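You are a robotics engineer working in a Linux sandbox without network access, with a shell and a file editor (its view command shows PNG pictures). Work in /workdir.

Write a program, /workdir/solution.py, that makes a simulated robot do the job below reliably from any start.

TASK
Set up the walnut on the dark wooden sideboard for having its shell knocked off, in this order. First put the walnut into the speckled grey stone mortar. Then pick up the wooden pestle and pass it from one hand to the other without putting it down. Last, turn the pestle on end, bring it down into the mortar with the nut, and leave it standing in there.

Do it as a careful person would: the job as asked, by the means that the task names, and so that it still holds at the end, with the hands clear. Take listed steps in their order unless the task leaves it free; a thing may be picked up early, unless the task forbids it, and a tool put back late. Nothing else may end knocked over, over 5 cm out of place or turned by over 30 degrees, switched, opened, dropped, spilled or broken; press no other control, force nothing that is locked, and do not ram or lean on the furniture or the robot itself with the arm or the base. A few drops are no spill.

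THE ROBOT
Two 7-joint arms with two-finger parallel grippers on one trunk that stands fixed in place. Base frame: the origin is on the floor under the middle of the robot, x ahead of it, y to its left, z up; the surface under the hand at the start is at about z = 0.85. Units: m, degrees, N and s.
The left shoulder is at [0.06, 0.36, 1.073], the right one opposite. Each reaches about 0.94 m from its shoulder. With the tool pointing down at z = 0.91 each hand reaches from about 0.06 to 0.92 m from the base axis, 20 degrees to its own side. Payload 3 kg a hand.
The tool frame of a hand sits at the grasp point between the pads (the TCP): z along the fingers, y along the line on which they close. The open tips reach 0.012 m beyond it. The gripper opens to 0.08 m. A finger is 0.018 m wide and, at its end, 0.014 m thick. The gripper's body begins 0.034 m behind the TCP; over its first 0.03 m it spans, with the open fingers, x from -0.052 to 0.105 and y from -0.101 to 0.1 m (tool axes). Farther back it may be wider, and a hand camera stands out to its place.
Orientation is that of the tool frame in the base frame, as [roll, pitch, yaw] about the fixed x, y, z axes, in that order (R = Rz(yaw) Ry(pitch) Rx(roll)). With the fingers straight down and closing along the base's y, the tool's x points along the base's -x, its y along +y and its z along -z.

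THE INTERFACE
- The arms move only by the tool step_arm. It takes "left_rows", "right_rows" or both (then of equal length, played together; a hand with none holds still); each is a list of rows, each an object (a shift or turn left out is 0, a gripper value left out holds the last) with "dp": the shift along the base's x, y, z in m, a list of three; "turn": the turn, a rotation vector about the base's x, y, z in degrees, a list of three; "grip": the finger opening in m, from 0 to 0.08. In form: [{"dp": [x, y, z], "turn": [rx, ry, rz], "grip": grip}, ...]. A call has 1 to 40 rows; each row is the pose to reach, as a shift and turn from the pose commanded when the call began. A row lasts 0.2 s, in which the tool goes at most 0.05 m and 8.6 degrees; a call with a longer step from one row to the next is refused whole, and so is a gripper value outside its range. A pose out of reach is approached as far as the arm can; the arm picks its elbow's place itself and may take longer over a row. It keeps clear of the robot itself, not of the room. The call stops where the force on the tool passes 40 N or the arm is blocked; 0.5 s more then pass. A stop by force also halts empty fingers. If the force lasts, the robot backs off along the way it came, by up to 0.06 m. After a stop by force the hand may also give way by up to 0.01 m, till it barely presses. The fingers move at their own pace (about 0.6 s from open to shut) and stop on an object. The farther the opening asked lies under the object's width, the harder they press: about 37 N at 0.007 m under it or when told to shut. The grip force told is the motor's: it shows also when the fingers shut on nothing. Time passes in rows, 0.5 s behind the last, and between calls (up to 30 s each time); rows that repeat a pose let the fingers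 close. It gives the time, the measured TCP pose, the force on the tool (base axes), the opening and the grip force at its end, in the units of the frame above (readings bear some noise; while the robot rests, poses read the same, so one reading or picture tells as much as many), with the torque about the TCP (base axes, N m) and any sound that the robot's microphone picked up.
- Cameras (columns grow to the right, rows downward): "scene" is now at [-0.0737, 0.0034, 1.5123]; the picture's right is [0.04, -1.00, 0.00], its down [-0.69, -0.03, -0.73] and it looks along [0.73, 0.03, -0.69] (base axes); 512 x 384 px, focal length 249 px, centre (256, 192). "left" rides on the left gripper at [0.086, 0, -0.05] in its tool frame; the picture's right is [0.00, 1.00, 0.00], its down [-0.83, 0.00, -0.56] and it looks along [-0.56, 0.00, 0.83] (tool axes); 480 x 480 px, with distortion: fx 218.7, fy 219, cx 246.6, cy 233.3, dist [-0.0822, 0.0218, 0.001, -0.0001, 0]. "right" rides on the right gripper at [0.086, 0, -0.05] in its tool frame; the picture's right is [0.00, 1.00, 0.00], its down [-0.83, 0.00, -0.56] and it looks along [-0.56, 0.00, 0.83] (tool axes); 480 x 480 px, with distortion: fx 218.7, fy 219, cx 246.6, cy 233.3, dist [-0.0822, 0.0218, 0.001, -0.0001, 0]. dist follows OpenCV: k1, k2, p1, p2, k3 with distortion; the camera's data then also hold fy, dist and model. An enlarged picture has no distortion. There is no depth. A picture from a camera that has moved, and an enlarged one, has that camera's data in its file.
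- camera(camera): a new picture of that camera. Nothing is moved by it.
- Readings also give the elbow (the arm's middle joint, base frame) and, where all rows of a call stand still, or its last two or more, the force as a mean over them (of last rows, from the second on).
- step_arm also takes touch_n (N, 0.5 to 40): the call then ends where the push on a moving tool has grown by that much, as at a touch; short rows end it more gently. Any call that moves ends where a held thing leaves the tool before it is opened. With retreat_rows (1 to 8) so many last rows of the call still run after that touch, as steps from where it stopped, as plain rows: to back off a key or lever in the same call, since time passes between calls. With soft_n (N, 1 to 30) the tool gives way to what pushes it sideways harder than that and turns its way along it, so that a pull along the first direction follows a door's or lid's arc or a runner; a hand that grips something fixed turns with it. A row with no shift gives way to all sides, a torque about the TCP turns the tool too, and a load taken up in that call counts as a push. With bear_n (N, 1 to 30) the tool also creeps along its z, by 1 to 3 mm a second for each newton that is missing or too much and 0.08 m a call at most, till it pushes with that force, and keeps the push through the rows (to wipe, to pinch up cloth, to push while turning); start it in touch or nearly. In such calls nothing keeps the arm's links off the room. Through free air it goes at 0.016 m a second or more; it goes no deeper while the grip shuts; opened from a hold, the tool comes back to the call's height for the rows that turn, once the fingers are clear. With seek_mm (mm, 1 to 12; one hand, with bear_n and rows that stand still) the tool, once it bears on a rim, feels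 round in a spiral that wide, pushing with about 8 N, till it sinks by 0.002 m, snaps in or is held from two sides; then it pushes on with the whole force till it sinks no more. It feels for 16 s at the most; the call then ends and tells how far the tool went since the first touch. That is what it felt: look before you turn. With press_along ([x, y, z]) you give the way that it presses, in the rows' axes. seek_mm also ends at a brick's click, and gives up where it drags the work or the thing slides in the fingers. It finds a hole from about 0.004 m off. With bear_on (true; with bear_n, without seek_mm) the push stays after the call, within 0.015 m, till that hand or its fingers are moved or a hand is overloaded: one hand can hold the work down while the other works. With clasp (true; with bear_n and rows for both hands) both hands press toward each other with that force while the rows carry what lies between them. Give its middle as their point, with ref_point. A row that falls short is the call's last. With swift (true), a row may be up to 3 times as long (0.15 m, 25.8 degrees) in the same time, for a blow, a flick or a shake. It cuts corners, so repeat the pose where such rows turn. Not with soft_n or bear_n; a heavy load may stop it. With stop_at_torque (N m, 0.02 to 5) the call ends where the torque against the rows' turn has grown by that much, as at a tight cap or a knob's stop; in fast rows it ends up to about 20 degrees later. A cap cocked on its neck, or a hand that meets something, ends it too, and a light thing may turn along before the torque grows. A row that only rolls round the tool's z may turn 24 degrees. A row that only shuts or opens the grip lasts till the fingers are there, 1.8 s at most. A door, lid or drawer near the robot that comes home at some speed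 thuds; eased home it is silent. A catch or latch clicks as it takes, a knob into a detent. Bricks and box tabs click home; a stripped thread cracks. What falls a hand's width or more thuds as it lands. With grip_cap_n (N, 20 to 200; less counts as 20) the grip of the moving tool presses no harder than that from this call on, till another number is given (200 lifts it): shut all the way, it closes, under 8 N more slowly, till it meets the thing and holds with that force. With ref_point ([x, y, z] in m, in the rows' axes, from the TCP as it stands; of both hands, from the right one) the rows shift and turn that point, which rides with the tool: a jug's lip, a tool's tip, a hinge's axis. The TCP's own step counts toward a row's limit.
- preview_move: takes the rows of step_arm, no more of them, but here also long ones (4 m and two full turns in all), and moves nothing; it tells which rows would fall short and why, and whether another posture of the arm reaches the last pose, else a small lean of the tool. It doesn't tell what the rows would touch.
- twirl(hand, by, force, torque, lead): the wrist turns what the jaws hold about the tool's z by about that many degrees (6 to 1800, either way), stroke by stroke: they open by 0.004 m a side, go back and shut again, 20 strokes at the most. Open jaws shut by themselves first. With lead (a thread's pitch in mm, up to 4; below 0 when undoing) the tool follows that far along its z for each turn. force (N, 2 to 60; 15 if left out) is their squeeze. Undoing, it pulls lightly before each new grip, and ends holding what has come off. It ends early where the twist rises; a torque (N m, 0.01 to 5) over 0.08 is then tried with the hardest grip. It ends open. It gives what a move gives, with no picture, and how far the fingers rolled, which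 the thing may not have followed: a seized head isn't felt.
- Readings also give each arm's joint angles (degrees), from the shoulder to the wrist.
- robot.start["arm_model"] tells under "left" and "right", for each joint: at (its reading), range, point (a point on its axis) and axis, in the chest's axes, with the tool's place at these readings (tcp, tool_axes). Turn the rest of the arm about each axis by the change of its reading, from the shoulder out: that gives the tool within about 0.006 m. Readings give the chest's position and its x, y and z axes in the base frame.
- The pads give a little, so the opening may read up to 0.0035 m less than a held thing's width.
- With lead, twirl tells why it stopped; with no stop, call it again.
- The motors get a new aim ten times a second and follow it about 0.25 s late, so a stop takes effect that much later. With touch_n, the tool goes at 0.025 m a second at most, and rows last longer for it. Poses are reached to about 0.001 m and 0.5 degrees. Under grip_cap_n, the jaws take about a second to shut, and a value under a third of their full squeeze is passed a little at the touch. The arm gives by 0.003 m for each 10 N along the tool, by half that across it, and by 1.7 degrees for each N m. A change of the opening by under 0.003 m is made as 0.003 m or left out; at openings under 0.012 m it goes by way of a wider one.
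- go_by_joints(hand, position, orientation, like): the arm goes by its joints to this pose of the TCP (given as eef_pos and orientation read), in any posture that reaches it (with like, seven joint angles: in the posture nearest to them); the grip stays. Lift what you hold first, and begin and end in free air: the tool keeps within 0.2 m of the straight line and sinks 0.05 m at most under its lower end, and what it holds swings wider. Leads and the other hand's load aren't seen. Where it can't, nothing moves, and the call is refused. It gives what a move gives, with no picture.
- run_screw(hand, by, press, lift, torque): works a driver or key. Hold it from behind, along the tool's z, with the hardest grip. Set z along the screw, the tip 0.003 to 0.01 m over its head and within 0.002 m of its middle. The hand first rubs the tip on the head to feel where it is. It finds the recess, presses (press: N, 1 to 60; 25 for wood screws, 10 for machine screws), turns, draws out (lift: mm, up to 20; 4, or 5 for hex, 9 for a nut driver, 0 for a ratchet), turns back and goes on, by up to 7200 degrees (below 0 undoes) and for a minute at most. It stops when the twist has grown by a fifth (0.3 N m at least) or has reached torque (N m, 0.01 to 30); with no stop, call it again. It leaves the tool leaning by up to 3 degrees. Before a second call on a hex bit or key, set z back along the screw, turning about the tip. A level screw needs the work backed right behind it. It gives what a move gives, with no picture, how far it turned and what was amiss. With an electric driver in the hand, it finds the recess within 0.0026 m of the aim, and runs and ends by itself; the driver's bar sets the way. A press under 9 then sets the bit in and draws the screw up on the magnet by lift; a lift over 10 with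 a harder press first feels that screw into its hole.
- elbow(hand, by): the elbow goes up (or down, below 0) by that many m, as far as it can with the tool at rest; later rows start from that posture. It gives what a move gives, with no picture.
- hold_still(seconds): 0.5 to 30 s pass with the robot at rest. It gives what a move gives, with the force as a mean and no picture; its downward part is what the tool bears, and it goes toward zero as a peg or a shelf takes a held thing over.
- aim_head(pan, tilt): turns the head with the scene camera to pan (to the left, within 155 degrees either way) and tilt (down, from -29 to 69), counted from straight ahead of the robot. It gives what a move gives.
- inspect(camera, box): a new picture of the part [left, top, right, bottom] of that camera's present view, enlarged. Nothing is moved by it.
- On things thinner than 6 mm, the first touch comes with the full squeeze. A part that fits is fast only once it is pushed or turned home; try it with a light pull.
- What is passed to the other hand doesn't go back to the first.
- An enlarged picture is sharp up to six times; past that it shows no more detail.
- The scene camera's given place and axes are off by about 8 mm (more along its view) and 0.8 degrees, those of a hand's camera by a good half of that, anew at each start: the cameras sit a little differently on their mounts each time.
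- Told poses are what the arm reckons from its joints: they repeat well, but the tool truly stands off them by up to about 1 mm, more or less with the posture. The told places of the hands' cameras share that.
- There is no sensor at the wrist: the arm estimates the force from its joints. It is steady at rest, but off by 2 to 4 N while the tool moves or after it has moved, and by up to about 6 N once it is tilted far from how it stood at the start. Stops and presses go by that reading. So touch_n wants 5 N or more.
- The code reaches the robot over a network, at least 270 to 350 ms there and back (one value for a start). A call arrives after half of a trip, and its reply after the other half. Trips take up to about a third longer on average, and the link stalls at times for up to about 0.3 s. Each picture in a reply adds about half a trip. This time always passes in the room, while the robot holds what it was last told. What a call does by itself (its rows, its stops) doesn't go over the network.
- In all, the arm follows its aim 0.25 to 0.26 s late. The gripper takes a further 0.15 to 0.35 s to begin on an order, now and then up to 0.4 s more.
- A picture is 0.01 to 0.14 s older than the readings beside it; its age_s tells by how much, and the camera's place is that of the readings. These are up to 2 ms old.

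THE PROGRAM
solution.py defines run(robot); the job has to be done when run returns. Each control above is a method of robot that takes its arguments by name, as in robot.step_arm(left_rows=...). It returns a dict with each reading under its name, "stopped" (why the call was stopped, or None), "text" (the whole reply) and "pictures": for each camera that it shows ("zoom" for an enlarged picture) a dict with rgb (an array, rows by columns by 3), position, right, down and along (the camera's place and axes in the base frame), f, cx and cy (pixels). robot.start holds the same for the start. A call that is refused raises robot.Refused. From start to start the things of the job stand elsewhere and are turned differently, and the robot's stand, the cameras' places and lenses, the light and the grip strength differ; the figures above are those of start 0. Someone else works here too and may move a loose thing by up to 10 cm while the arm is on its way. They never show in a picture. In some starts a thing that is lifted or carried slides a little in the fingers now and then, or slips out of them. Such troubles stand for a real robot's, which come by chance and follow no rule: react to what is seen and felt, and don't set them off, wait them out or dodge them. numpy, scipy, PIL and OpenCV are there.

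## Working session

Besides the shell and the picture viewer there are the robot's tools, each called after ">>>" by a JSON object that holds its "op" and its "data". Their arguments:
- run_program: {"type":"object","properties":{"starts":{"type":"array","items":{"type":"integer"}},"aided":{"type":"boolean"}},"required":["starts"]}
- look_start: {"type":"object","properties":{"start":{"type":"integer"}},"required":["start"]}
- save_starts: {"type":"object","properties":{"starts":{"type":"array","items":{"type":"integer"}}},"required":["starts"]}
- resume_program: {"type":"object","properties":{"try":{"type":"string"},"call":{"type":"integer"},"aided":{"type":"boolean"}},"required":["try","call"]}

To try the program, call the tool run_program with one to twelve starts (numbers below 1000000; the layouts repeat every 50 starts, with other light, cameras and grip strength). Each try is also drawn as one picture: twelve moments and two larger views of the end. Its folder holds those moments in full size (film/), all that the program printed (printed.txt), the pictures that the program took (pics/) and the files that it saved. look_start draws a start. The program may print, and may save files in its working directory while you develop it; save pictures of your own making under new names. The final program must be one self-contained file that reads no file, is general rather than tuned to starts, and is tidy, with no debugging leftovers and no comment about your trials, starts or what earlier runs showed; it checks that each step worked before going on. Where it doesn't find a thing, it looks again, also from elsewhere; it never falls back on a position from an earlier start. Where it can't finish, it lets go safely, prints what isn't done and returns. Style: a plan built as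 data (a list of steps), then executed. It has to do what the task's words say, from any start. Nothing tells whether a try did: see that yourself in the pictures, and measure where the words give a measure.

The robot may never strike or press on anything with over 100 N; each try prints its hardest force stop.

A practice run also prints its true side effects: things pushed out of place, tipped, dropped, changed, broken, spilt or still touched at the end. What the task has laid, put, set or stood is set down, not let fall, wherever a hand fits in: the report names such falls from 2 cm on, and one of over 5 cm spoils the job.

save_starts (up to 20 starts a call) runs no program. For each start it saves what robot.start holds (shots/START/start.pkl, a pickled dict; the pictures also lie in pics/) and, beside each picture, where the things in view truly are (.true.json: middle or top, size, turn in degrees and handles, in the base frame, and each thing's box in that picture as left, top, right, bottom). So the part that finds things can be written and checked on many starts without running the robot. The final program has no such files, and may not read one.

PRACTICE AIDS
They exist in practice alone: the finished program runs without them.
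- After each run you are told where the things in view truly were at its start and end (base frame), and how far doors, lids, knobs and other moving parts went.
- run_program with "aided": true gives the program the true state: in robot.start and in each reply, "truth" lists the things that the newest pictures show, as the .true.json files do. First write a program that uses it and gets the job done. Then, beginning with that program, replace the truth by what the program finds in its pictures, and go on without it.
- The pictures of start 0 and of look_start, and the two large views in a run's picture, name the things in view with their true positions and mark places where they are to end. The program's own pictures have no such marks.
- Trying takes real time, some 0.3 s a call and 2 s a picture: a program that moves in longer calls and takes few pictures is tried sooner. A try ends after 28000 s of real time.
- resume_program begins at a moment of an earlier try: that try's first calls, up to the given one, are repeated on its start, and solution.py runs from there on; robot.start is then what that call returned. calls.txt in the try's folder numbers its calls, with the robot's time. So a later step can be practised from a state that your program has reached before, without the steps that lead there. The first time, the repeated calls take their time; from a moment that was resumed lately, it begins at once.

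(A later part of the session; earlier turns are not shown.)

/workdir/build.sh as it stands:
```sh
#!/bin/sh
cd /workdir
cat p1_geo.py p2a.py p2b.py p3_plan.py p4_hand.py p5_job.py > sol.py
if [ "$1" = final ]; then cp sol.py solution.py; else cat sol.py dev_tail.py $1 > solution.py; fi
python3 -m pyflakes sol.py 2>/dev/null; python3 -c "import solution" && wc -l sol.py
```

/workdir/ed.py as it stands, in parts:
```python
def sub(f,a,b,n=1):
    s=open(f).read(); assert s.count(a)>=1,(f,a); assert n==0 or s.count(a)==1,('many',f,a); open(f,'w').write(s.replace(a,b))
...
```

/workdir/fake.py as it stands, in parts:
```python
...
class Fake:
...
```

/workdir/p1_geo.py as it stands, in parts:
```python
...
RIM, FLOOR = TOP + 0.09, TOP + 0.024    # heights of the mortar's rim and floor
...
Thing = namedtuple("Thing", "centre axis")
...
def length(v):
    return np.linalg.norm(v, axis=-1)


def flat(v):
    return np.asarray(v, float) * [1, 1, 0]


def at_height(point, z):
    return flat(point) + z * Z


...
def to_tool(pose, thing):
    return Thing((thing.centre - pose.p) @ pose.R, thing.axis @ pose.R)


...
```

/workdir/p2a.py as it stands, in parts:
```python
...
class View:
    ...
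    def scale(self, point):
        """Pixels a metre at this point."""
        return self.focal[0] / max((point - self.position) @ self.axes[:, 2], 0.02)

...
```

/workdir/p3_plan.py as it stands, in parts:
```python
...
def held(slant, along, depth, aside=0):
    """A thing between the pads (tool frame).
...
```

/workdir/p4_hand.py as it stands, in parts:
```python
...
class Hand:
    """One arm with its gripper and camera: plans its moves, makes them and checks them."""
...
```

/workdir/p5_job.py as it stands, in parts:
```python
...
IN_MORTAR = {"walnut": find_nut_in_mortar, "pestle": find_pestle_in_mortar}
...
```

```bash
cd /workdir && cat p5_job.py
```

```text
# -------------------------------------------------------------------- the job

# Places to look from; the first two go together and show the whole sideboard.
LOOKOUTS = [("left", facing((0.44, 0.22, TOP + 0.35), -8, 8)),
            ("right", facing((0.44, -0.16, TOP + 0.35), 20, 8)),
            ("right", facing((0.64, -0.16, TOP + 0.33), 0, 28)),
            ("left", facing((0.64, 0.12, TOP + 0.33), 0, 28)),
            ("left", facing((0.6, 0.22, TOP + 0.27), -75, 12)),
            ("right", facing((0.6, -0.22, TOP + 0.27), 75, 12)),
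            ("right", facing((0.42, 0.0, TOP + 0.27), 10, 0))]
IN_MORTAR = {"walnut": find_nut_in_mortar, "pestle": find_pestle_in_mortar}
HEAD, WAIST = 0.05, -0.044      # where along the pestle the giving and the taking hand grip it

# Ways to hold things, each with a cost: the less, the better.
WALNUT_HOLDS = [(abs(lean) / 40 + 60 * abs(aside), held(180 + lean, 0, depth, aside))
                for (lean, depth), aside in product(((0, 0.001), (10, 0.001), (-10, 0.001), (20, 0.002), (-20, 0.002),
                                                     (30, 0.003), (-30, 0.002), (-42, 0.002), (35, 0.007)),
                                                    (0, 0.012, -0.012))]
HEAD_HOLDS = [(cost, held(slant, HEAD, -0.001)) for cost, slant in
              ((0, 90), (0.3, 102), (0.5, 78), (1, 113), (1.3, 66), (1.5, -112), (2, -122))]
SLIDE_HOLDS = [(abs(abs(slant) - 90) / 30, held(slant, along, 0.004))
               for along, slant in product((HEAD, 0.01, WAIST), (90, -90, 113, -113, 67, -67, 55, -125))]
RAKE_HOLDS = [(3, Thing(np.array([side * gap, -end * along, 0.001]), end * Y))
              for (along, gap), side, end in product(((-0.018, 0.0245), (0.025, 0.03)), (1, -1), (1, -1))]
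OPENING = {"walnut": 0.07, "pestle": 0.056}


class Job:
    """The two hands, the room and the steps that PLAN strings together."""

    def __init__(self, robot):
        self.robot, self.room, self.readings = robot, Room(), dict(robot.start)
        self.hands = {side: Hand(robot, self.readings, self.room, side) for side in ("left", "right")}
        self.hands["left"].other, self.hands["right"].other = self.hands["right"], self.hands["left"]
        self.sharpness = {}     # how well each thing was seen
        self.taker = None       # the hand that the pestle is passed to
        self.passed = False     # whether it has held the pestle on its own
        self.most_lean = 25     # a pestle that leans more than this is stood anew

    def holder(self, name):
        return next((hand for hand in self.hands.values() if hand.load == name), None)

    def wait(self, seconds):
        self.readings.update(self.robot.hold_still(seconds=seconds))

    # Looking

    def note(self, view):
        """Enter what a view shows into the room, unless it was seen better before; gives the names."""
        things = self.room.things
        names = [name for name in PROFILE if not self.holder(name) and not self.room.in_mortar(name)]
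        seen = set()
        for name, (thing, quality) in find_things(view, self.room.board, names).items():
            sharpness = view.scale(thing.centre) * quality ** 4
            moved = apart(thing, things[name]) if name in things else np.inf
            if sharpness > 0.7 * self.sharpness.get(name, 0) or name not in things or (moved > 0.02 and quality > 0.7):
                things[name], self.sharpness[name] = thing, sharpness
            if things[name] is thing or moved <= 0.02:
                seen.add(name)
        return seen

    def look_into_mortar(self, views, name):
        """Whether the views show this thing in the mortar; if so, its place is entered."""
        thing = IN_MORTAR[name](views, self.room.things["mortar"])
        if thing:
            self.room.things[name] = thing
        return thing is not None

    def peer(self, hands):
        """A view down into the mortar with one of these hands, or None."""
        mortar = at_height(self.room.things["mortar"].centre, TOP + 0.24)
        ways = [Option(abs(heading) / 90 + lean / 10, None, None, [facing(mortar - lean / 500 * X, heading, lean)])
                for heading, lean in product(range(-60, 61, 20), (0, 10, 20))]
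        way = cheapest(hand.choose(ways, 0.08) for hand in hands)
        if way is None:
            return None
        way.hand.other.park()
        way.hand.travel(way.poses[0], 0.08)
        view = way.hand.look()
        self.note(view)
        return view

    def search(self, *names):
        """Look from one place after another, and into the mortar, till all these things are found."""
        def missing():
            return [name for name in names if name not in self.room.things]
        for number, (side, pose) in enumerate(LOOKOUTS):
            hand = self.hands[side]
            if missing() and not hand.other.load:
                hand.other.park()
                if hand.route(pose, 0.08):
                    hand.travel(pose, None if hand.load else 0.08)
                    self.note(hand.look())
            if number % 4 == 1 and missing() and "mortar" in self.room.things:
                view = self.peer(self.hands.values())
                for name in missing() if view else ():
                    self.look_into_mortar([view], name)
        if missing():
            raise Setback(f"the {missing()[0]} is not to be seen")

    def sight(self, view, name, leeway):
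        """Find a thing again in a new view, and check that it is still about where it was."""
        before = self.room.things[name]
        seen = name in self.note(view)
        if self.room.in_mortar(name):
            seen = self.look_into_mortar([view], name)
        else:
            thing, quality = fit([view], name, self.room.things[name], resting(name), 0.01, self.room.board)
            if quality > 0.5:
                self.room.things[name], seen = thing, True
        if not seen:
            del self.room.things[name]
            raise Setback(f"the {name} is no longer where it was")
        thing = self.room.things[name]
        if apart(thing, before) > leeway:
            raise Setback(f"the {name} is {100 * length(thing.centre - before.centre):.0f} cm from where it was")
        return thing

    def survey(self):
        """Find the sideboard and the things on it."""
        views = []
        inner_first = sorted(LOOKOUTS[:2], key=lambda lookout: abs(self.hands[lookout[0]].pose.p[1]))
        for side, pose in inner_first + LOOKOUTS[:1:-1]:
            if len(views) >= 2:
                self.hands[side].other.park()
            self.hands[side].travel(pose, 0.08)
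            views.append(self.hands[side].look())
            self.room.board = find_board(views) if len(views) >= 2 else None
            if self.room.board:
                break
        else:
            raise Setback("the sideboard is not to be seen")
        for view in views:
            self.note(view)
        self.search("mortar", "walnut", "pestle")

    # Ways to grip and to put down

    @staticmethod
    def grips(thing, holds, every=15):
        """Options to get at a thing with these holds, from all sides but below."""
        for (cost, hold), across in product(holds, around(thing.axis, every)):
            pose = pose_for(hold, thing, across)
            if pose.R[2, 2] < -0.3:
                yield Option(cost + 3 * abs(pose.R[2, 1]), hold, across, [hover(pose), pose])

    def ways_into_mortar(self):
        """Options to reach into the mortar with the walnut, as low as can be."""
        mortar = self.room.things["mortar"]
        for lean, heading in product((0, -6, 6, -12, 12, -18, 18), range(0, 360, 15)):
            pose = reach_into(mortar, facing(mortar.centre, heading, lean).R, 0.04)
            yield Option(abs(lean) / 6, None, None, [backed(pose, RIM + 0.043 - pose.p[2]), pose])

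    def ways_to_stand(self, hold):
        """Options to stand the pestle in the mortar when it is held like this."""
        standing = Thing(at_height(self.room.things["mortar"].centre, FLOOR + 0.074), -Z)
        for across in around(Z, 10):
            pose = pose_for(hold, standing, across)
            ahead = unit(flat(pose.R[:, 2]))
            if ahead[0] > 0:
                yield Option(1 - ahead[0], hold, across,
                             [shifted(pose, rise * Z + advance * ahead)
                              for rise, advance in ((0.095, -0.04), (0.085, 0.025), (0, 0.02), (0, -0.02))])

    def waist_holds(self, hand):
        """Holds at the pestle's waist with which this hand can stand it in the mortar."""
        holds = []
        for cost, slant, depth in ((0, 35, 0.002), (0.6, 48, 0.002), (2, 62, 0.003), (4, 74, 0.002)):
            way = hand.choose(self.ways_to_stand(held(-slant, WAIST, depth)), 0.05, ("pestle", "walnut"))
            if way:
                holds.append((cost + way.cost, way.hold))
        return holds

    def close_in(self, grip, name):
        """Bring the open fingers to a thing, looking at it again on the way."""
        hand = grip.hand
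        hand.other.park()
        hand.travel(grip.poses[0], OPENING[name], grip.poses[1:])
        for distance, leeway in ((0.045, 0.025), (0, 0.01)):
            goal = pose_for(grip.hold, self.sight(hand.look(), name, leeway), grip.across)
            if not hand.rehearse(grip._replace(poses=[goal]), OPENING[name], [name], hand.other.posture, 0.002):
                raise Setback(f"the way to the {name} is not free")
            hand.edge_in(backed(goal, distance))

    def take(self, grip, name):
        """Grip a thing; from a narrow place, draw it out the way that the hand came."""
        hand = grip.hand
        self.close_in(grip, name)
        thing, inside = self.room.things[name], self.room.in_mortar(name)
        hand.shut_on(name, grip.hold)
        if inside:
            hand.way_out = [shifted(hand.pose, 0.04 * Z - 0.07 * thing.axis)]
        elif min(hand.clearances([hand.posture], hand.opening, (), hand.other.posture)) > 0.015:
            hand.way_out = []
        hand.back_out()

    def set_down(self, hand):
        """Lay what the hand carries on a free spot that both hands reach."""
        name, spots = hand.load, self.room.top_points()
        space = np.minimum(self.room.distance(spots + 0.015 * Z), self.room.board.inset(spots))
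        merit = np.minimum(space, BULK[name][0] + 0.06) - 0.1 * length(flat(spots) - 0.55 * X)
        spot = at_height(spots[np.argmax(merit)], MIDDLE[name] + 0.003)
        # A hold that leaves no room under the hand lays the pestle's head down and keeps its handle a little up.
        lying = [(0, Thing(spot, Z))] if name == "walnut" else [
            (20 * dip, Thing(spot + 0.06 * dip * Z, unit(axis - dip * Z)))
            for axis, dip in product(around(Z, 30), (0, 0.15, 0.3))]
        ways = [way for cost, thing in lying for way in self.grips(thing, [(cost, hand.hold)], 30)]
        way = hand.choose(ways, OPENING[name], other=hand.other.posture, routed=True)
        if way is None:
            raise Setback(f"there is no place to put the {name} down")
        above, goal = way.poses
        hand.travel(above, then=[goal])
        hand.way_out = [above]
        hand.feel([goal, shifted(goal, -0.004 * Z)], 6)
        self.room.things[name] = to_base(hand.pose, hand.hold)
        hand.open(OPENING[name])
        hand.back_out()

    # The walnut

    def grip_walnut(self):
        self.search("mortar", "walnut")
        if self.room.in_mortar("walnut"):
            return
        grips, choices = list(self.grips(self.room.things["walnut"], WALNUT_HOLDS, 6)), []
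        for hand in self.hands.values():
            grip = hand.choose(grips, OPENING["walnut"], ["walnut"])
            onward = hand.choose(self.ways_into_mortar(), 0.04, ["mortar"])
            if grip:
                choices.append(grip._replace(cost=grip.cost + (onward.cost if onward else 8)))
        if not choices:
            del self.room.things["walnut"]
            raise Setback("neither hand can get at the walnut")
        self.take(cheapest(choices), "walnut")

    def put_walnut(self):
        hand = self.holder("walnut")
        if hand is None:
            return
        self.search("mortar")
        hand.other.park()
        way = hand.choose(self.ways_into_mortar(), 0.04, ["mortar"], routed=True)
        if way is None:
            self.set_down(hand)
            raise Setback(f"the {hand.side} hand doesn't reach into the mortar")
        above, goal = way.poses
        hand.travel(above, then=[goal])
        mortar = self.sight(hand.past_load(hand.look()), "mortar", 0.015)
        goal = reach_into(mortar, goal.R, 0.04)
        hand.edge_in(backed(goal, 0.045), goal)
        hand.open(hand.opening + 0.007)
        self.wait(0.5)
        hand.back_out()
        if not self.look_into_mortar([self.peer([hand]) or hand.look()], "walnut"):
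            raise Setback("the walnut is not to be seen in the mortar")

    # The pestle

    def best_grip(self, pestle, holds):
        return cheapest(hand.choose(self.grips(pestle, holds[hand]), OPENING["pestle"], ["pestle"]) for hand in holds)

    def ways_to_shift(self, pestle, holds):
        """Options to slide or rake the pestle over the top to where it can be gripped, or has more room."""
        sideways = unit(np.cross(pestle.axis, Z))
        slid, raked = list(self.grips(pestle, SLIDE_HOLDS, 180)), list(self.grips(pestle, RAKE_HOLDS, 5))
        for bearing, distance, angle in product(range(0, 360, 45), (0.035, 0.08), (0, -50, 50)):
            shift, twist = distance * turn(Z, bearing) @ sideways, turn(Z, angle)
            target = Thing(pestle.centre + shift, twist @ pestle.axis)
            ends = beads(pestle, 0.06), beads(target, 0.06)
            spaces = [self.room.distance(points, ["pestle"]).min() for points in np.linspace(*ends, 5)]
            if min(spaces) < min(spaces[0], 0.035) or self.room.board.inset(ends[1]).min() < 0.035:
                continue
            grip = self.best_grip(target, holds)
            cost = (grip.cost if grip else 40 - 100 * spaces[-1]) + 5 * distance + abs(angle) / 100
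            pushing = [way for way in raked if angle == 0 and way.poses[1].R[2, 2] < -0.75
                       and angle_between(flat(way.across * way.hold.centre[0]), shift) < 20]
            for way in slid + pushing:
                end = pose_for(way.hold, target, twist @ way.across)
                yield way._replace(cost=cost + way.cost, poses=way.poses + path(way.poses[1], end, 0.1))

    def shift_pestle(self, way):
        hand = way.hand
        self.close_in(way, "pestle")
        try:
            if abs(way.hold.axis[1]) < 0.7:
                hand.shut_on("pestle", way.hold)
            hand.feel(way.poses[-1:], 12)
        finally:
            hand.open(OPENING["pestle"])
            hand.way_out = [hover(hand.pose)]
            self.room.things["pestle"] = to_base(hand.pose, way.hold)
        hand.back_out()
        self.sight(hand.look(), "pestle", np.inf)

    def fetch_pestle(self, holds):
        """Grip the pestle with one of these hands and holds, if need be after moving it into the open."""
        for shifts_left in (3, 2, 1, 0):
            pestle = self.room.things["pestle"]
            grip, shift = self.best_grip(pestle, holds), None
            if shifts_left and not grip and not self.room.in_mortar("pestle"):
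                ways = list(self.ways_to_shift(pestle, holds))
                shift = cheapest(hand.choose(ways, OPENING["pestle"], ["pestle"]) for hand in holds)
            if not shift:
                break
            self.shift_pestle(shift)
        if grip:
            self.take(grip, "pestle")
        return grip is not None

    def grip_pestle(self):
        """Once the pestle has been passed on, the hand that took it picks it up again if it can."""
        self.search("mortar", "pestle")
        if self.passed:
            if self.room.lean() < self.most_lean or self.fetch_pestle({self.taker: self.waist_holds(self.taker)}):
                return
            if self.room.in_mortar("pestle"):
                return
        holds = {}
        for hand in [self.taker.other] if self.taker else self.hands.values():
            onward = min((cost for cost, _ in self.waist_holds(hand.other)), default=np.inf)
            holds[hand] = [(cost + onward, hold) for cost, hold in HEAD_HOLDS]
        if not self.fetch_pestle(holds):
            del self.room.things["pestle"]
            raise Setback("neither hand can get at the pestle")

    def measure_hold(self, hand, views):
        """See how the pestle lies in this hand."""
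        pestle = find_held_pestle(views, hand.pose, hand.hold)
        if pestle is None:
            raise Setback(f"the pestle is not to be made out in the {hand.side} hand")
        hand.hold = to_tool(hand.pose, pestle)
        return pestle

    def ways_to_offer(self, giver, holds):
        """Options to hold the pestle out to the other hand, low over a free patch of the top."""
        for x, y, heading in product((0.47, 0.53, 0.59), (-0.14, -0.07, 0, 0.07, 0.14), (0, 20)):
            axis = turn(Z, -heading * giver.outward) @ Y * giver.outward
            below = beads(Thing(np.array([x, y, MIDDLE["pestle"]]), axis), 0.06)
            space = min(self.room.distance(below).min(), self.room.board.inset(below).min())
            for height in (0.1, 0.14, 0.19):
                pestle = Thing(np.array([x, y, TOP + height]), axis)
                ways = self.grips(pestle, [(3 * penalty(space, 0.12) + 10 * height, giver.hold)], 180)
                way = giver.choose([way._replace(poses=way.poses[1:]) for way in ways], OPENING["pestle"])
                grip = way and giver.other.choose(self.grips(pestle, holds), 0.05, other=way.posture)
                if grip:
                    yield way._replace(cost=way.cost + grip.cost)

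    def pass_pestle(self):
        giver = self.holder("pestle")
        if giver in (None, self.taker):
            return
        self.search("mortar")
        taker = giver.other
        taker.park()
        holds = self.waist_holds(taker)
        offer = giver.choose(self.ways_to_offer(giver, holds), OPENING["pestle"], routed=True)
        if offer:
            giver.travel(offer.poses[0])
        grips = self.grips(to_base(giver.pose, giver.hold), holds)
        grip = offer and taker.choose(grips, 0.05, other=giver.posture, routed=True)
        if grip is None:
            giver.missed.append(giver.pose)
            self.set_down(giver)
            raise Setback(f"the {taker.side} hand can't get at the pestle's handle")
        taker.travel(grip.poses[0], 0.05, grip.poses[1:])
        goal = pose_for(grip.hold, self.measure_hold(giver, [giver.look(), taker.look()]), grip.across)
        if not taker.rehearse(grip._replace(poses=[goal]), 0.05, (), giver.posture, 0):
            raise Setback("the way to the pestle's handle is not free")
        taker.edge_in(backed(goal, 0.05), goal)
        taker.shut_on("pestle", grip.hold)
        self.taker, taker.way_out = taker, []
        giver.way_out = [shifted(backed(giver.pose, 0.05), 0.04 * giver.pose.R @ giver.hold.axis)]
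        giver.open(OPENING["pestle"])
        giver.back_out()
        self.passed = True

    def stand_pestle(self):
        hand = self.holder("pestle")
        if hand is None:
            return
        hand.other.park()
        self.search("mortar")
        way = hand.choose(self.ways_to_stand(hand.hold), 0.05, ("mortar", "walnut"), routed=True)
        if way is None:
            self.set_down(hand)
            raise Setback(f"the {hand.side} hand can't bring the pestle over the mortar")
        hand.travel(way.poses[0], then=way.poses[1:])
        view = hand.look()
        self.measure_hold(hand, [view])
        mortar = self.sight(hand.past_load(view), "mortar", 0.025)
        self.look_into_mortar([view], "walnut")
        away = unit(flat(mortar.centre - self.room.things["walnut"].centre))

        def upright(foot, height):
            return pose_for(hand.hold, Thing(at_height(foot, FLOOR + height + 0.074), -Z), way.across)
        # The head goes down by the wall opposite the nut and follows the bowl inward, easing the nut aside.
        descent = [upright(mortar.centre + aside * away, height) for aside, height in
                   ((0.022, 0.08), (0.026, 0.03), (0.023, 0.012), (0.017, 0.002), (0.017, -0.012))]
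        hand.way_out = [shifted(descent[0], 0.015 * Z)]
        touched = hand.feel(descent, 6, 0.004)
        pestle = self.measure_hold(hand, [hand.look()])
        foot = pestle.centre + 0.074 * pestle.axis
        if not touched or foot[2] > FLOOR + 0.008:
            raise Setback("the pestle has not met the mortar's floor")
        if angle_between(pestle.axis, -Z) > 2:
            hand.feel([upright(foot, foot[2] - FLOOR + 0.0005)])
        self.room.things["pestle"] = to_base(hand.pose, hand.hold)
        hand.way_out = [backed(hand.pose, 0.09)]
        hand.open(hand.opening + 0.005)
        self.wait(1)
        hand.open(0.05)
        hand.back_out()

    def check_pestle(self):
        """A pestle that leans far is stood anew; each time, a little more lean is let pass."""
        self.wait(1.5)
        views = [view for view in (self.taker.look(), self.peer([self.taker])) if view]
        if not self.look_into_mortar(views, "pestle"):
            del self.room.things["pestle"]
            raise Setback("the pestle is not to be seen in the mortar")
        if self.room.lean() > self.most_lean + 4:
            self.most_lean += 4
            raise Setback(f"the pestle leans by {self.room.lean():.0f} degrees")

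    def clear_hands(self):
        for hand in self.hands.values():
            hand.park()

    def recover(self):
        """Bring both hands back into free air, and give what has fallen time to come to rest."""
        self.wait(0.5)
        for hand in self.hands.values():
            for action in (hand.check_load, hand.back_out):
                try:
                    action()
                except (Setback, self.robot.Refused) as trouble:
                    print(f"While backing out: {trouble}.")

    def let_go(self):
        """Put down what is still held and draw back, as far as that can be done."""
        for hand in sorted(self.hands.values(), key=lambda hand: bool(hand.load)):
            try:
                if hand.load:
                    self.set_down(hand)
                hand.park()
            except (Setback, self.robot.Refused) as trouble:
                print(f"While letting go: {trouble}.")


Step = namedtuple("Step", "words action thing")
PLAN = [Step("find the things", Job.survey, None),
        Step("grip the walnut", Job.grip_walnut, "walnut"),
        Step("put the walnut into the mortar", Job.put_walnut, "walnut"),
        Step("grip the pestle", Job.grip_pestle, "pestle"),
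        Step("lift the pestle and pass it to the other hand", Job.pass_pestle, "pestle"),
        Step("stand the pestle in the mortar", Job.stand_pestle, "pestle"),
        Step("see that the pestle stays standing", Job.check_pestle, "pestle"),
        Step("take the hands clear", Job.clear_hands, None)]
MOST_SETBACKS = 20


def run(robot):
    job, number, setbacks = Job(robot), 0, 0
    while number < len(PLAN) and setbacks <= MOST_SETBACKS:
        step = PLAN[number]
        try:
            step.action(job)
            number += 1
        except (Setback, robot.Refused) as trouble:
            print(f"Setback at '{step.words}': {trouble}.")
            setbacks += 1
            job.recover()
            if step.thing:
                # Go on from gripping the thing, or from the step after that if it is still held.
                number = [other.thing for other in PLAN].index(step.thing) + bool(job.holder(step.thing))
    if number < len(PLAN):
        job.let_go()
        print("Not done: " + "; ".join(step.words for step in PLAN[number:]) + ".")
    else:
        print("Done: the walnut is in the mortar, and the pestle has changed hands and stands in it.")
```

```bash
cd /workdir && cat fake.py ft.sh dev_tail.py lk.py ed.py sh.py; ls runs; nproc
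```

```text
"""offline planner test with a kinematic fake robot and true-state vision"""
import sys,time,io,contextlib,numpy as np,dv,sol
from sol import *
np.set_printoptions(precision=2,suppress=True,linewidth=200)
N={'walnut':'walnut','pestle':'boxwood pestle','mortar':'mortar','tin':'beeswax tin','block':'felt polishing block'}
def layout(s):
    th=dv.truth(s%30); o,ex,ey=dv.board(th); b=Board(o+.177*ex-.05*ey,ex)
    T={n:Thing(np.array(th[m]['centre']),unit(turn(Z,th[m]['yaw'])@X+.045*Z) if n=='pestle' else Z) for n,m in N.items() if m in th}
    if s>=30:
        r=np.random.default_rng(s)
        T['pestle']=Thing(T['pestle'].centre,turn(Z,r.uniform(0,360))@T['pestle'].axis)
        n=r.choice(['walnut','pestle','mortar'])
        for i in range(100):
            c=T[n].centre+turn(Z,r.uniform(0,360))@X*r.uniform(.04,.1); R=Room(); R.board=b; R.things=T
            rad={'walnut':.018,'pestle':.074,'mortar':.065}[n]
            if R.distance(c[None],[n])[0]>rad+.03 and b.inset(c)>rad*.8+.015: T[n]=Thing(c,T[n].axis); break
    return b,T
class Fake:
    class Refused(Exception): pass
    def __init__(s,n):
        s.start=dv.start(n%30); s.r=dict(s.start); s.board,s.T=layout(n); s.held={}; s.t=0; s.log=[]
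        ch=Pose(np.array(s.r['chest position']),np.array(s.r['chest axes']).T); s.arm={h:Arm(s.r['arm_model'][h],ch,1) for h in('left','right')}
    def hold_still(s,seconds): s.t+=seconds; return dict(s.r,stopped=None)
    def elbow(s,hand,by):
        a=s.arm[hand]; P0=a.posture(a.rest); s.r[hand+'_joint angles']=a.follow(P0,path(P0.tool,a.posture(np.array(s.r[hand+'_joint angles'])).tool))[-1].angles; s.log.append('elb'); return s.r
    def step_arm(s,touch_n=None,**kw):
        (k,rows),=kw.items(); h=k[:-5]; a=s.arm[h]; P=a.posture(np.array(s.r[h+'_joint angles'])); p0=P.tool; stop=None; last=np.zeros(6); lee=99
        for row in rows:
            cur=np.r_[row.get('dp',[0,0,0]),row.get('turn',[0,0,0])]; assert length(cur[:3]-last[:3])<=.05 and length(cur[3:]-last[3:])<=8.6,(cur,last); last=cur
            Q=a.follow(P,[Pose(p0.p+cur[:3],Rotation.from_rotvec(cur[3:],degrees=True).as_matrix()@p0.R)])
            if not Q: break
            P=Q[0]; s.t+=.2; lee=min(lee,a.leeway(P))
            if h in s.held:
                n,hold=s.held[h]; s.T[n]=to_base(P.tool,hold)
                if touch_n and n=='pestle' and s.T[n].axis[2]<-.9 and s.T[n].centre[2]<FLOOR+.074: stop='touch'; break
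            if h not in s.held and touch_n==12:
                if row is rows[0]: rk=to_tool(p0,s.T['pestle']); s.log.append(h[0].upper()+' rake')
                s.T['pestle']=to_base(P.tool,rk)
            if 'grip' in row:
                s.r[h+'_opening']=row['grip']; s.held.pop(h,None)
                if row['grip']==0:
                    n='walnut' if length(s.T['walnut'].centre-P.tool.p)<.01 else 'pestle'; hold=to_tool(P.tool,s.T[n]); s.held[h]=n,hold
                    s.r[h+'_opening']=.033 if n=='walnut' else .0205 if hold.centre@hold.axis>0 else .031
                    s.log.append(f"{h[0].upper()}{n[0]} sl{np.degrees(np.arctan2(hold.axis[0],hold.axis[2])):.0f} lee{a.leeway(P):.0f}"+(f' @{P.tool.p}' if P.tool.p[2]>.9 else ''))
                elif len(rows)==1 and row['grip']<.045: s.log.append(f"rel{angle_between(P.tool.R[:,2],-Z):.0f} lee{a.leeway(P):.0f}")
        s.t+=1; s.r.update({h+'_joint angles':P.angles,h+'_eef_pos':P.tool.p,h+'_orientation':Rotation.from_matrix(P.tool.R).as_euler('xyz',degrees=True),'stopped':stop})
        if V: print(h,len(rows),P.tool.p,np.round(P.angles))
        return s.r
import os
def why(h,o,opening,without):
    out=[]
    for lw in(False,True):
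        lim=h.arm.limits.copy(); h.arm.limits=lim*0+[-999,999]
        P=h.arm.follow(h.posture,path(h.pose,o.poses[0],.12,lw)+o.poses[1:]); h.arm.limits=lim
        if not P: out.append('far'); continue
        A=np.array([p.angles for p in P]); m=np.minimum(A-lim[:,0],lim[:,1]-A)
        if m.min()<2: out.append(f'j{m.min(0).argmin()+1}:{m.min():.0f}/{m[-len(o.poses):].min():.0f}'); continue
        c=[]
        for p in P[-len(o.poses):]:
            L=h.arm.links(p); pts=p.tool.p+hand_points(opening)@p.tool.R.T; C=np.vstack([L.centres,pts]); r=np.r_[L.radii,np.zeros(len(pts))]; d={}
            for i,b in enumerate(FIXTURES): d[f'fix{i}']=box_distance(h.room.board.local(C),b[None])-r
            for n,t in h.room.things.items():
                if n not in without: R=Room(); R.things={n:t}; d[n]=R.distance(C)-r
            d['top']=(C[:,2]-r-TOP)*np.where(r>0,1,10)
            if 0:
                O=h.other.arm.links(h.other.posture); d['ohand']=box_distance((C-h.other.pose.p)@h.other.pose.R,hand_boxes(h.other.opening))-r
                for i in range(len(O.radii)): d[f'olink{i}']=length(C-O.centres[i])-O.radii[i]-r
            k=min(d,key=lambda k:d[k].min()); i=d[k].argmin(); c.append((round(d[k].min()*1000),k,f'L{i}' if r[i] else np.round((C[i]-p.tool.p)@p.tool.R*1000).astype(int).tolist()))
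        out.append(str(min(c,key=lambda c:c[0])))
    return out
if os.environ.get('WHY'):
    _c=sol.Hand.choose; sol.MOST_SETBACKS=0
    def choose(h,options,opening,without=(),**k):
        options=list(options); r=_c(h,options,opening,without,**k); fn=sys._getframe(1).f_code.co_name
        if r is None and fn in os.environ['WHY']:
            print('NONE',h.side,fn,len(options),file=sys.stderr); rows=[(o,why(h,o,opening,without)) for o in options]
            rows.sort(key=lambda r:-max([int(w[1:].split(',')[0]) for w in r[1] if w[0]=='(']+[-500+int(w.split('/')[1]) for w in r[1] if w[0]=='j']+[-999]))
            for o,w in rows[:3]: print('   z',o.poses[-1].R[:,2],'x',o.poses[-1].R[:,0],w,file=sys.stderr)
        if r and 'ALL' in os.environ['WHY']: print('  chose',fn,h.side,f'{r.cost:.2f}',r.poses[-1].p,r.poses[-1].R[:,2],why(h,r,opening,without))
        return r
    sol.Hand.choose=choose
V=len(sys.argv)==2
for n in range(int(sys.argv[1]),int(sys.argv[-1])+V):
    F=Fake(n); sol.Hand.look=lambda h:None; sol.find_board=lambda v:F.board
    sol.find_things=lambda v,b,w:{k:(t,1) for k,t in F.T.items() if k in w}
    sol.find_nut_in_mortar=lambda *a:Thing(at_height(F.T['walnut'].centre+[.001,.002,0],FLOOR+.0155),Z); sol.find_held_pestle=sol.find_pestle_in_mortar=lambda *a:F.T['pestle']
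    t0=time.process_time(); out=io.StringIO()
    with contextlib.redirect_stdout(sys.stdout if V else out): sol.run(F)
    L=out.getvalue().splitlines()
    print(n,f'{F.t:.0f}s cpu{time.process_time()-t0:.0f}',' | '.join(F.log),'' if len(L)<2 else f'\n    !! {len(L)} {L[0]} ... {L[-1][:30]}',flush=True)
#!/bin/sh
# ft.sh from mid to
cd /workdir; export OMP_NUM_THREADS=1; timeout 570 python3 fake.py $1 $2 > /tmp/f0.txt 2>&1 & timeout 570 python3 fake.py $2 $3 > /tmp/f1.txt 2>&1; wait; cat /tmp/f0.txt /tmp/f1.txt > /tmp/f.txt


# ================================ development logging (not part of the final program)
import pickle as _pk, time as _time, traceback as _tb
np.set_printoptions(precision=1, suppress=True, linewidth=220)
_N = {'walnut': 'walnut', 'boxwood pestle': 'pestle', 'mortar': 'mortar', 'beeswax tin': 'tin', 'felt polishing block': 'block'}
_T, _LOG, _J = {}, [], []
import builtins as _b
def print(*a):
    s = ' '.join(map(str, a)); _J.append(s)
    if not s.startswith((' ', '==')): _b.print(s[:110] if 'Trace' not in s else s[-600:])
class _Rec:
    def __init__(s, r): s._r = r; s.start = r.start; s.Refused = r.Refused; s.n = 0; s._up(r.start)
    def _up(s, rep):
        for t in rep.get('truth') or []:
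            if t['name'] in _N and 'centre' in t: _T[_N[t['name']]] = t
    def __getattr__(s, k):
        f = getattr(s._r, k)
        def g(**kw):
            s.n += 1; rep = f(**kw); old = dict(_T); s._up(rep)
            ch = ' '.join(f"{n}@{t['centre']}/{t['yaw']:.0f}/{t['tilt']}" for n, t in _T.items() if n not in old or length(np.array(t['centre']) - old[n]['centre']) > 0.0012 or (n=='pestle' and t['tilt'] != old[n]['tilt']))
            if k == 'step_arm':
                h = 'left' if 'left_rows' in kw else 'right'
                print(f"  {s.n} t{rep['t']:.0f} {h[0].upper()} n{len(kw[h+'_rows'])} {np.round(np.array(rep[h+'_eef_pos'])*1000).astype(int)} o{rep[h+'_opening']*1000:.1f} F{np.array(rep[h+'_ft_force'])} q{np.round(rep[h+'_joint angles']).astype(int)}", ('STOP ' + rep['stopped'][:90]) if rep['stopped'] else '', ch, rep.get('sound', ''))
            elif ch: print(f"  {s.n} {k}", ch)
            return rep
        return g
def _err(n, t):
    if n not in _T or t is None: return f'{n}:{None if t is None else np.round(t.centre*1000)}'
    o = f"{n}:{(t.centre - _T[n]['centre']) * 1000}"
    if n == 'pestle': o += f" yaw {np.degrees(np.arctan2(t.axis[1], t.axis[0])):.1f}/{_T[n]['yaw']} tilt {np.degrees(np.arcsin(abs(t.axis[2]))):.1f}/{_T[n]['tilt']}"
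    return o
def _wrap(owner, name, after):
    get, put = (owner.get, owner.__setitem__) if isinstance(owner, dict) else (lambda n: getattr(owner, n), lambda n, v: setattr(owner, n, v))
    f = get(name)
    def g(*a, **k):
        t0 = _time.process_time(); r = f(*a, **k); after(r, _time.process_time() - t0, *a, **k); return r
    put(name, g)
def _look(v, dt, h):
    v.n = h.robot.n
    _LOG.append(dict(n=h.robot.n, side=h.side, pose=tuple(h.pose), opening=h.opening, mount=h.mount_error, mq=h.mount_quality, truth=dict(_T), load=h.load, hold=h.hold and tuple(h.hold),
                     other=(tuple(h.other.pose), h.other.opening, h.other.load, h.other.hold and tuple(h.other.hold)), things={k: tuple(t) for k, t in h.room.things.items()},
                     board=h.room.board and (h.room.board.origin, h.room.board.axes[:, 0])))
    print(f'  {v.n} look {h.side}' + (f' mount {h.mount_error*[1000,1000,1000,1]} q{h.mount_quality:.2f}' if h.opening > .078 else ''))
_wrap(Hand, 'look', _look)
_wrap(globals(), 'find_things', lambda r, dt, *a: print('     found', ' '.join(_err(n, t) + f'({q:.2f})' for n, (t, q) in r.items()), f'{dt:.1f}s'))
_wrap(globals(), 'find_nut_in_mortar', lambda r, dt, *a: print('     in mortar', _err('walnut', r)))
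_wrap(globals(), 'find_pestle_in_mortar', lambda r, dt, *a: print('     in mortar', _err('pestle', r), r and np.round(angle_between(r.axis, -Z), 1)))
_wrap(globals(), 'find_held_pestle', lambda r, dt, v, pose, hold, *a: print('     held', _err('pestle', r), r and (to_tool(pose, r).centre * 1000, round(float(np.degrees(np.arctan2(*to_tool(pose, r).axis[::2]))), 1), round(float(np.degrees(to_tool(pose, r).axis[1])), 1)), f'{dt:.1f}s'))
_run = run
def run(robot):
    rec = _Rec(robot)
    def named(st):
        def act(job):
            print(f'== {st.words} (cpu {_time.process_time():.0f}s)'); st.action(job)
        return st._replace(action=act)
    PLAN[:] = [named(st) for st in PLAN]
    try: _run(rec)
    except Exception: print(_tb.format_exc())
    finally: _pk.dump(_LOG, open('looks.pkl', 'wb')); open('log.txt', 'w').write('\n'.join(_J) + '\n')
"""recorded looks of a run as Views"""
import pickle,glob,os,dv,numpy as np
from sol import *
np.set_printoptions(precision=1,suppress=True,linewidth=220)
def looks(run):
    L=pickle.load(open(f'/workdir/runs/{run}/looks.pkl','rb')); fs=[f[:-4] for f in sorted(glob.glob(f'/workdir/runs/{run}/pics/*.png')) if '/000_' not in f]
    assert len(L)==len(fs),(len(L),len(fs))
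    for l,f in zip(L,fs): l['file']=f; l['tag']=run[:3]+'s'+run[9:]+':'+f.split('/')[-1][:5]
    return L
def view(l):
    r=Room(); r.board=l['board'] and Board(*l['board']); r.things={k:Thing(*t) for k,t in l['things'].items()}
    v=View(dv.load(l['file']),Pose(*l['pose']),l['opening'],l['mount']); v.balance(r.top_points()); v.room=r; return v
def true(l,n):
    t=l['truth'].get(n)
    if not t: return None
    if n!='pestle': return Thing(np.array(t['centre']),Z)
    a,e=np.radians([t['yaw'],t['tilt']]); e=.04 if t['centre'][2]<.869 else e if t['tilt']<4 else -e
    return Thing(np.array(t['centre']),np.array([np.cos(a)*abs(np.cos(e)),np.sin(a)*abs(np.cos(e)),np.sin(e)]))
def draw(v,items,z=2):
    im=cv2.resize(np.clip(v.rgb,0,255).astype(np.uint8),None,fx=z,fy=z,interpolation=cv2.INTER_CUBIC)[:,:,::-1].copy()
    for (n,t),c in zip(items,[(0,255,0),(255,0,255),(255,255,0),(0,0,255)]*3):
        if t is not None:
            for p in (v.project(outline(v,n,t)[0])+.5)*z-.5: cv2.circle(im,tuple(np.round(p).astype(int).tolist()),1,c,-1)
    return im
def all_looks(pat='0*'):
    out=[]
    for d in sorted(glob.glob(f'/workdir/runs/{pat}/looks.pkl')):
        seen=[]
        try: L=looks(d.split('/')[-2])
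        except AssertionError: continue
        for l in L:
            key=np.r_[l['pose'][0]*20,l['pose'][1].ravel()*3,l['side']=='left',l['opening']*50,*[np.array(t['centre'])*20 for n,t in sorted(l['truth'].items()) if n in('walnut','pestle','mortar')]]
            if l['truth'] and not any(len(k)==len(key) and np.abs(k-key).max()<.3 for k in seen): seen.append(key); out.append(l)
            l['board']=l['board'] or next((m['board'] for m in L if m['board']),None)
    return out
def sub(f,a,b,n=1):
    s=open(f).read(); assert s.count(a)>=1,(f,a); assert n==0 or s.count(a)==1,('many',f,a); open(f,'w').write(s.replace(a,b))
def between(f,a,b,new):
    s=open(f).read(); i=s.index(a); j=s.index(b,i+1) if b else len(s); open(f,'w').write(s[:i]+new+s[j:])
"""sh.py tag... : montage of looks with what find_things sees"""
from lk import *
import sys
def get(tag):
    return [l for l in looks(f'{tag[:3]}_start{tag[4:tag.index(":")]}') if l['tag'].startswith(tag)][0]
def mont(ims,n=4,w=320):
    ims=[cv2.resize(i,(w,w),interpolation=cv2.INTER_AREA) for i in ims]; n=min(n,len(ims)); ims+=[ims[0]*0]*(-len(ims)%n)
    cv2.imwrite('/workdir/v/a.jpg',np.vstack([np.hstack(ims[i:i+n]) for i in range(0,len(ims),n)]))
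if __name__=='__main__':
    ims=[]
    for tag in sys.argv[1:]:
        l=get(tag); l['board']=l['board'] or looks(f'{tag[:3]}_start{tag[4:tag.index(":")]}')[-1]['board']; v=view(l)
        F=find_things(v,v.room.board,[n for n in PROFILE if n not in (l['load'],l['other'][2])],v.room.things) if find_things.__code__.co_argcount>3 else find_things(v,v.room.board,[n for n in PROFILE if n not in (l['load'],l['other'][2])])
        im=draw(v,[(n,f[0]) for n,f in F.items()],1)
        for n,f in F.items(): cv2.putText(im,f'{n[0]}{f[1]:.2f}',tuple(np.clip(v.project(f[0].centre),20,400).astype(int).tolist()),0,.7,(0,255,0),2)
        cv2.putText(im,tag,(5,470),0,.8,(0,0,255),2); ims.append(im)
    mont(ims)
003_start0
004_start0
005_start13
006_start0
007_start0
007_start15
008_start0
009_start22
010_start2
010_start4
010_start5
010_start6
010_start7
010_start9
011_start9
012_start9
013_start9
014_start2
015_start4
015_start6
015_start9
016_start9
2
```

```bash
cd /workdir && python3 - <<'E'
from ed import *
sub('p5_job.py','IN_MORTAR = {"walnut": find_nut_in_mortar, "pestle": find_pestle_in_mortar}\n','')
sub('p5_job.py','        thing = IN_MORTAR[name](views, self.room.things["mortar"])\n','        find = find_nut_in_mortar if name == "walnut" else find_pestle_in_mortar\n        thing = find(views, self.room.things["mortar"])\n')
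sub('fake.py',"""                s.r[h+'_opening']=row['grip']; s.held.pop(h,None)
                if row['grip']==0:
""","""                shut=len(rows)==1 and row['grip']<.03 and row['grip']<s.r[h+'_opening']
                s.r[h+'_opening']=row['grip']; was=s.held.pop(h,None); s.r[h+'_gripper_force']=20*shut
                if was and was[0]=='walnut' and length(flat(s.T['walnut'].centre-s.T['mortar'].centre))<.04: s.T['walnut']=Thing(at_height(s.T['walnut'].centre+[.001,.002,0],FLOOR+.0155),Z)
                if shut:
""")
sub('fake.py',"n='walnut' if length(s.T['walnut'].centre-P.tool.p)<.01 else 'pestle'; hold=to_tool(P.tool,s.T[n]); s.held[h]=n,hold","n='walnut' if length(s.T['walnut'].centre-P.tool.p)<.02 else 'pestle'; hold=to_tool(P.tool,s.T[n]); hold=Thing(hold.centre*[1,0,1],hold.axis); s.held[h]=n,hold")
sub('fake.py',"else .031","else .0355")
sub('fake.py',"""    F=Fake(n); sol.Hand.look=lambda h:None; sol.find_board=lambda v:F.board
    sol.find_things=lambda v,b,w:{k:(t,1) for k,t in F.T.items() if k in w}
    sol.find_nut_in_mortar=lambda *a:Thing(at_height(F.T['walnut'].centre+[.001,.002,0],FLOOR+.0155),Z); sol.find_held_pestle""","""    F=Fake(n); sol.Hand.look=lambda h:FV(); sol.find_board=lambda v:F.board; sol.Hand.past_load=lambda h,v:v; sol.fit=lambda v,n,t,*a,**k:(F.T[n],1)
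    sol.find_things=lambda v,b,w:{k:(t,1) for k,t in F.T.items() if k in w}
    sol.find_nut_in_mortar=lambda *a:F.T['walnut']; sol.find_held_pestle""")
sub('fake.py',"V=len(sys.argv)==2","class FV:\n    def scale(s,p): return 1000\nV=len(sys.argv)==2")
E
./build.sh && ./ft.sh 0 15 30; cut -c1-230 /tmp/f.txt
```

```text
1449 sol.py
0 109s cpu10 Rw sl180 lee58 | rel0 lee45 | elb | Lp sl90 lee25 | Rp sl-35 lee65 @[0.59 0.09 0.99] | elb | rel35 lee43 
    !! 23 Setback at 'take the hands clear': the right hand has no free way. ... Not done: take the hands clear
1 100s cpu5 Rw sl180 lee38 | rel0 lee61 | Rp sl90 lee51 | Lp sl-35 lee37 @[0.53 0.12 0.95] | rel35 lee38 | elb 
2 119s cpu12 Lw sl-150 lee24 | rel0 lee26 | Rp sl90 lee22 | Lp sl-48 lee39 @[0.53 0.12 0.95] | elb | rel48 lee33 
    !! 23 Setback at 'take the hands clear': the left hand has no free way. ... Not done: take the hands clear
3 106s cpu12 Lw sl-170 lee27 | rel0 lee57 | Lp sl78 lee32 | Rp sl-35 lee56 @[0.59 0.09 0.95] | rel35 lee39 
    !! 23 Setback at 'take the hands clear': the right hand has no free way. ... Not done: take the hands clear
4 105s cpu6 Rw sl-150 lee44 | rel0 lee53 | Rp sl90 lee34 | Lp sl-35 lee39 @[0.53 0.12 0.95] | rel35 lee48 | elb 
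5 105s cpu6 Lw sl180 lee42 | rel0 lee24 | elb | Rp sl90 lee64 | Lp sl-62 lee25 @[0.47 0.19 0.99] | rel62 lee51 | elb 
6 99s cpu10 Rw sl180 lee47 | rel0 lee37 | Rp sl90 lee22 | Lp sl-48 lee27 @[0.51 0.18 0.95] | rel48 lee68 | elb 
7 103s cpu5 Lw sl180 lee51 | rel0 lee49 | elb | Rp sl102 lee65 | Lp sl-62 lee24 @[0.47 0.19 0.95] | rel62 lee32 | elb 
8 99s cpu6 Rw sl-150 lee39 | rel0 lee34 | Rp sl90 lee50 | Lp sl-48 lee25 @[0.47 0.19 0.95] | rel48 lee46 | elb 
9 111s cpu14 Lw sl-150 lee11 | rel0 lee22 | Rp sl90 lee49 | Lp sl-48 lee39 @[0.53 0.12 0.95] | rel48 lee33 
    !! 23 Setback at 'take the hands clear': the left hand has no free way. ... Not done: take the hands clear
10 105s cpu6 Lw sl180 lee59 | rel0 lee23 | Lp sl90 lee30 | Rp sl-48 lee61 @[0.59 0.02 0.95] | rel48 lee42 
    !! 23 Setback at 'take the hands clear': the right hand has no free way. ... Not done: take the hands clear
11 106s cpu7 Lw sl-150 lee14 | rel0 lee52 | Rp sl102 lee38 | Lp sl-35 lee37 @[0.57 0.18 0.95] | rel35 lee43 | elb 
12 98s cpu5 Rw sl180 lee62 | rel0 lee41 | Rp sl90 lee62 | Lp sl-35 lee24 @[0.47 0.19 0.95] | rel35 lee51 | elb 
13 105s cpu5 Rw sl180 lee59 | rel0 lee30 | Rp sl90 lee48 | Lp sl-35 lee37 @[0.53 0.19 0.99] | rel35 lee46 
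    !! 23 Setback at 'take the hands clear': the left hand has no free way. ... Not done: take the hands clear
14 100s cpu18 Rw sl-170 lee61 | rel6 lee11 | Rp sl66 lee45 | Lp sl-35 lee12 @[0.45 0.18 1.04] | rel35 lee41 | elb 
15 105s cpu6 Rw sl-170 lee35 | rel0 lee43 | Lp sl90 lee49 | Rp sl-35 lee57 @[0.53 0.09 0.95] | rel35 lee49 | elb 
16 99s cpu4 Rw sl180 lee55 | rel0 lee56 | Rp sl90 lee45 | Lp sl-35 lee37 @[0.53 0.19 0.99] | rel35 lee54 | elb 
17 109s cpu20 Rw sl180 lee59 | rel6 lee19 | Lp sl66 lee55 | Rp sl-48 lee7 @[0.51 0.1  0.95] | elb | rel48 lee42 | elb 
18 101s cpu4 Lw sl180 lee54 | rel0 lee60 | Rp sl90 lee59 | Lp sl-35 lee27 @[0.51 0.18 0.95] | rel35 lee70 | elb 
19 111s cpu7 Lw sl180 lee27 | rel0 lee21 | Rp sl90 lee56 | Lp sl-62 lee28 @[0.47 0.12 0.95] | rel62 lee16 
    !! 23 Setback at 'take the hands clear': the left hand has no free way. ... Not done: take the hands clear
20 130s cpu12 Lw sl180 lee17 | rel0 lee51 | Lp sl67 lee24 | Lp sl90 lee16 | Rp sl-35 lee50 @[ 0.59 -0.12  0.95] | elb | rel35 lee33 
    !! 23 Setback at 'take the hands clear': the right hand has no free way. ... Not done: take the hands clear
21 110s cpu8 Rw sl180 lee30 | rel0 lee46 | Rp sl90 lee49 | Lp sl-48 lee49 @[0.59 0.12 0.95] | rel48 lee36 
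    !! 23 Setback at 'take the hands clear': the left hand has no free way. ... Not done: take the hands clear
22 127s cpu13 Rw sl180 lee65 | rel0 lee60 | R rake | R rake | Rp sl90 lee53 | Lp sl-35 lee27 @[0.47 0.12 0.99] | rel35 lee38 
23 105s cpu11 Rw sl180 lee45 | rel12 lee17 | Rp sl90 lee30 | Lp sl-48 lee36 @[0.53 0.19 0.95] | rel48 lee39 
    !! 23 Setback at 'take the hands clear': the left hand has no free way. ... Not done: take the hands clear
24 110s cpu4 Lw sl180 lee47 | rel0 lee70 | Rp sl90 lee26 | Lp sl-35 lee25 @[0.51 0.18 0.99] | rel35 lee48 | elb 
25 107s cpu8 elb | Lw sl180 lee50 | rel0 lee58 | Rp sl78 lee4 | Lp sl-35 lee59 @[ 0.59 -0.02  0.95] | rel35 lee41 | elb 
26 105s cpu13 Rw sl180 lee62 | rel0 lee48 | Rp sl90 lee63 | Lp sl-48 lee54 @[0.59 0.05 0.95] | rel48 lee43 
    !! 23 Setback at 'take the hands clear': the left hand has no free way. ... Not done: take the hands clear
27 100s cpu11 Rw sl180 lee38 | rel6 lee18 | Rp sl90 lee50 | Lp sl-35 lee25 @[0.47 0.12 0.95] | rel35 lee42 | elb 
28 112s cpu21 Rw sl180 lee68 | rel18 lee12 | Lp sl66 lee20 | Rp sl-48 lee8 @[0.51 0.1  0.95] | rel48 lee47 | elb 
29 112s cpu18 Rw sl180 lee49 | rel0 lee55 | Lp sl66 lee18 | Rp sl-35 lee63 @[0.57 0.1  1.04] | rel35 lee45 | elb 
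```

```bash
cd /workdir && python3 fake.py 0 | head -40 | cut -c1-150; python3 fake.py 13 | grep -v Setback | tail -8
```

```text
right 4 [ 0.44 -0.16  1.2 ] [ 20. -29.   7. 130.   3.  70.   5.]
left 3 [0.44 0.22 1.2 ] [ 12. -33.   7. 134.   2.  72.  10.]
left 9 [0.42 0.52 1.15] [ -1. -32. -19. 136. -10.  74. -15.]
right 11 [ 0.74 -0.22  0.98] [ 12.  30.  -1.  88.   1.  61. -31.]
right 15 [ 0.74 -0.22  0.91] [ 12.  36.  -1.  91.   1.  53. -31.]
right 10 [ 0.74 -0.22  0.87] [ 12.  39.  -1.  92.   1.  49. -31.]
right 1 [ 0.74 -0.22  0.87] [ 12.  39.  -1.  92.   1.  49. -31.]
right 13 [ 0.72 -0.04  0.98] [30. 39. -5. 75.  3. 66. 25.]
right 16 [ 0.72 -0.04  0.91] [30. 43. -4. 79.  4. 58. 24.]
right 1 [ 0.72 -0.04  0.91] [30. 43. -4. 79.  4. 58. 24.]
right 5 [ 0.72 -0.04  0.98] [30. 39. -5. 75.  3. 66. 25.]
right 4 [ 0.7  -0.04  1.09] [33. 25. -7. 84. -2. 62. 28.]
right 17 [ 0.42 -0.52  1.15] [ 11. -35. -29. 136. -16.  76.  -9.]
left 22 [0.49 0.25 0.98] [  37.  -12.  -23.  145.  -10.   45. -106.]
left 15 [0.49 0.26 0.91] [  38.   -2.  -24.  148.   -6.   33. -109.]
left 10 [0.49 0.26 0.87] [  38.    6.  -24.  149.   -0.   25. -113.]
left 1 [0.49 0.26 0.87] [  38.    6.  -24.  149.   -0.   25. -113.]
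left 14 [0.59 0.19 0.99] [ 39.   7. -22. 123.   4.  51. -75.]
right 19 [0.59 0.04 1.03] [  43.   16.  -15.  113.   78.   51. -115.]
right 14 [0.59 0.09 0.99] [  45.   24.  -12.  108.   83.   47. -116.]
right 1 [0.59 0.09 0.99] [  45.   24.  -12.  108.   83.   47. -116.]
left 1 [0.59 0.19 0.99] [ 39.   7. -22. 123.   4.  51. -75.]
left 5 [0.59 0.23 1.04] [ 38.   2. -24. 122.   1.  57. -77.]
left 16 [0.42 0.52 1.15] [  9. -34. -27. 136. -15.  75. -10.]
right 22 [ 0.68 -0.04  1.09] [  71.   18.  -44.  110.  -11.   27. -140.]
right 35 [ 0.71 -0.05  0.99] [  61.   29.  -37.  110.   -2.   16. -146.]
right 1 [ 0.71 -0.05  0.99] [  61.   29.  -37.  110.   -2.   16. -146.]
right 1 [ 0.71 -0.05  0.99] [  61.   29.  -37.  110.   -2.   16. -146.]
right 6 [ 0.66 -0.05  1.07] [  76.   16.  -49.  117.  -14.   22. -138.]
right 24 [ 0.69 -0.04  1.08] [ 77.  33. -60.  93.  27.  55. -32.]
right 8 [ 0.7  -0.03  1.09] [ 73.  41. -64.  82.  35.  69.   9.]
Setback at 'take the hands clear': the right hand has no free way.
Setback at 'take the hands clear': the right hand has no free way.
Setback at 'take the hands clear': the right hand has no free way.
Setback at 'take the hands clear': the right hand has no free way.
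Setback at 'take the hands clear': the right hand has no free way.
Setback at 'take the hands clear': the right hand has no free way.
Setback at 'take the hands clear': the right hand has no free way.
Setback at 'take the hands clear': the right hand has no free way.
Setback at 'take the hands clear': the right hand has no free way.
left 1 [0.7  0.03 0.99] [  59.   29.  -34.  108.   -9.   17. -139.]
left 1 [0.7  0.03 0.99] [  59.   29.  -34.  108.   -9.   17. -139.]
left 6 [0.65 0.03 1.07] [  70.   15.  -42.  115.  -19.   24. -133.]
left 24 [0.68 0.04 1.08] [ 74.  29. -54.  95.  20.  53. -29.]
left 8 [0.69 0.04 1.09] [ 72.  36. -59.  85.  29.  66.  11.]
While letting go: the left hand has no free way.
Not done: take the hands clear.
13 105s cpu5 Rw sl180 lee59 | rel0 lee30 | Rp sl90 lee48 | Lp sl-35 lee37 @[0.53 0.19 0.99] | rel35 lee46 
```

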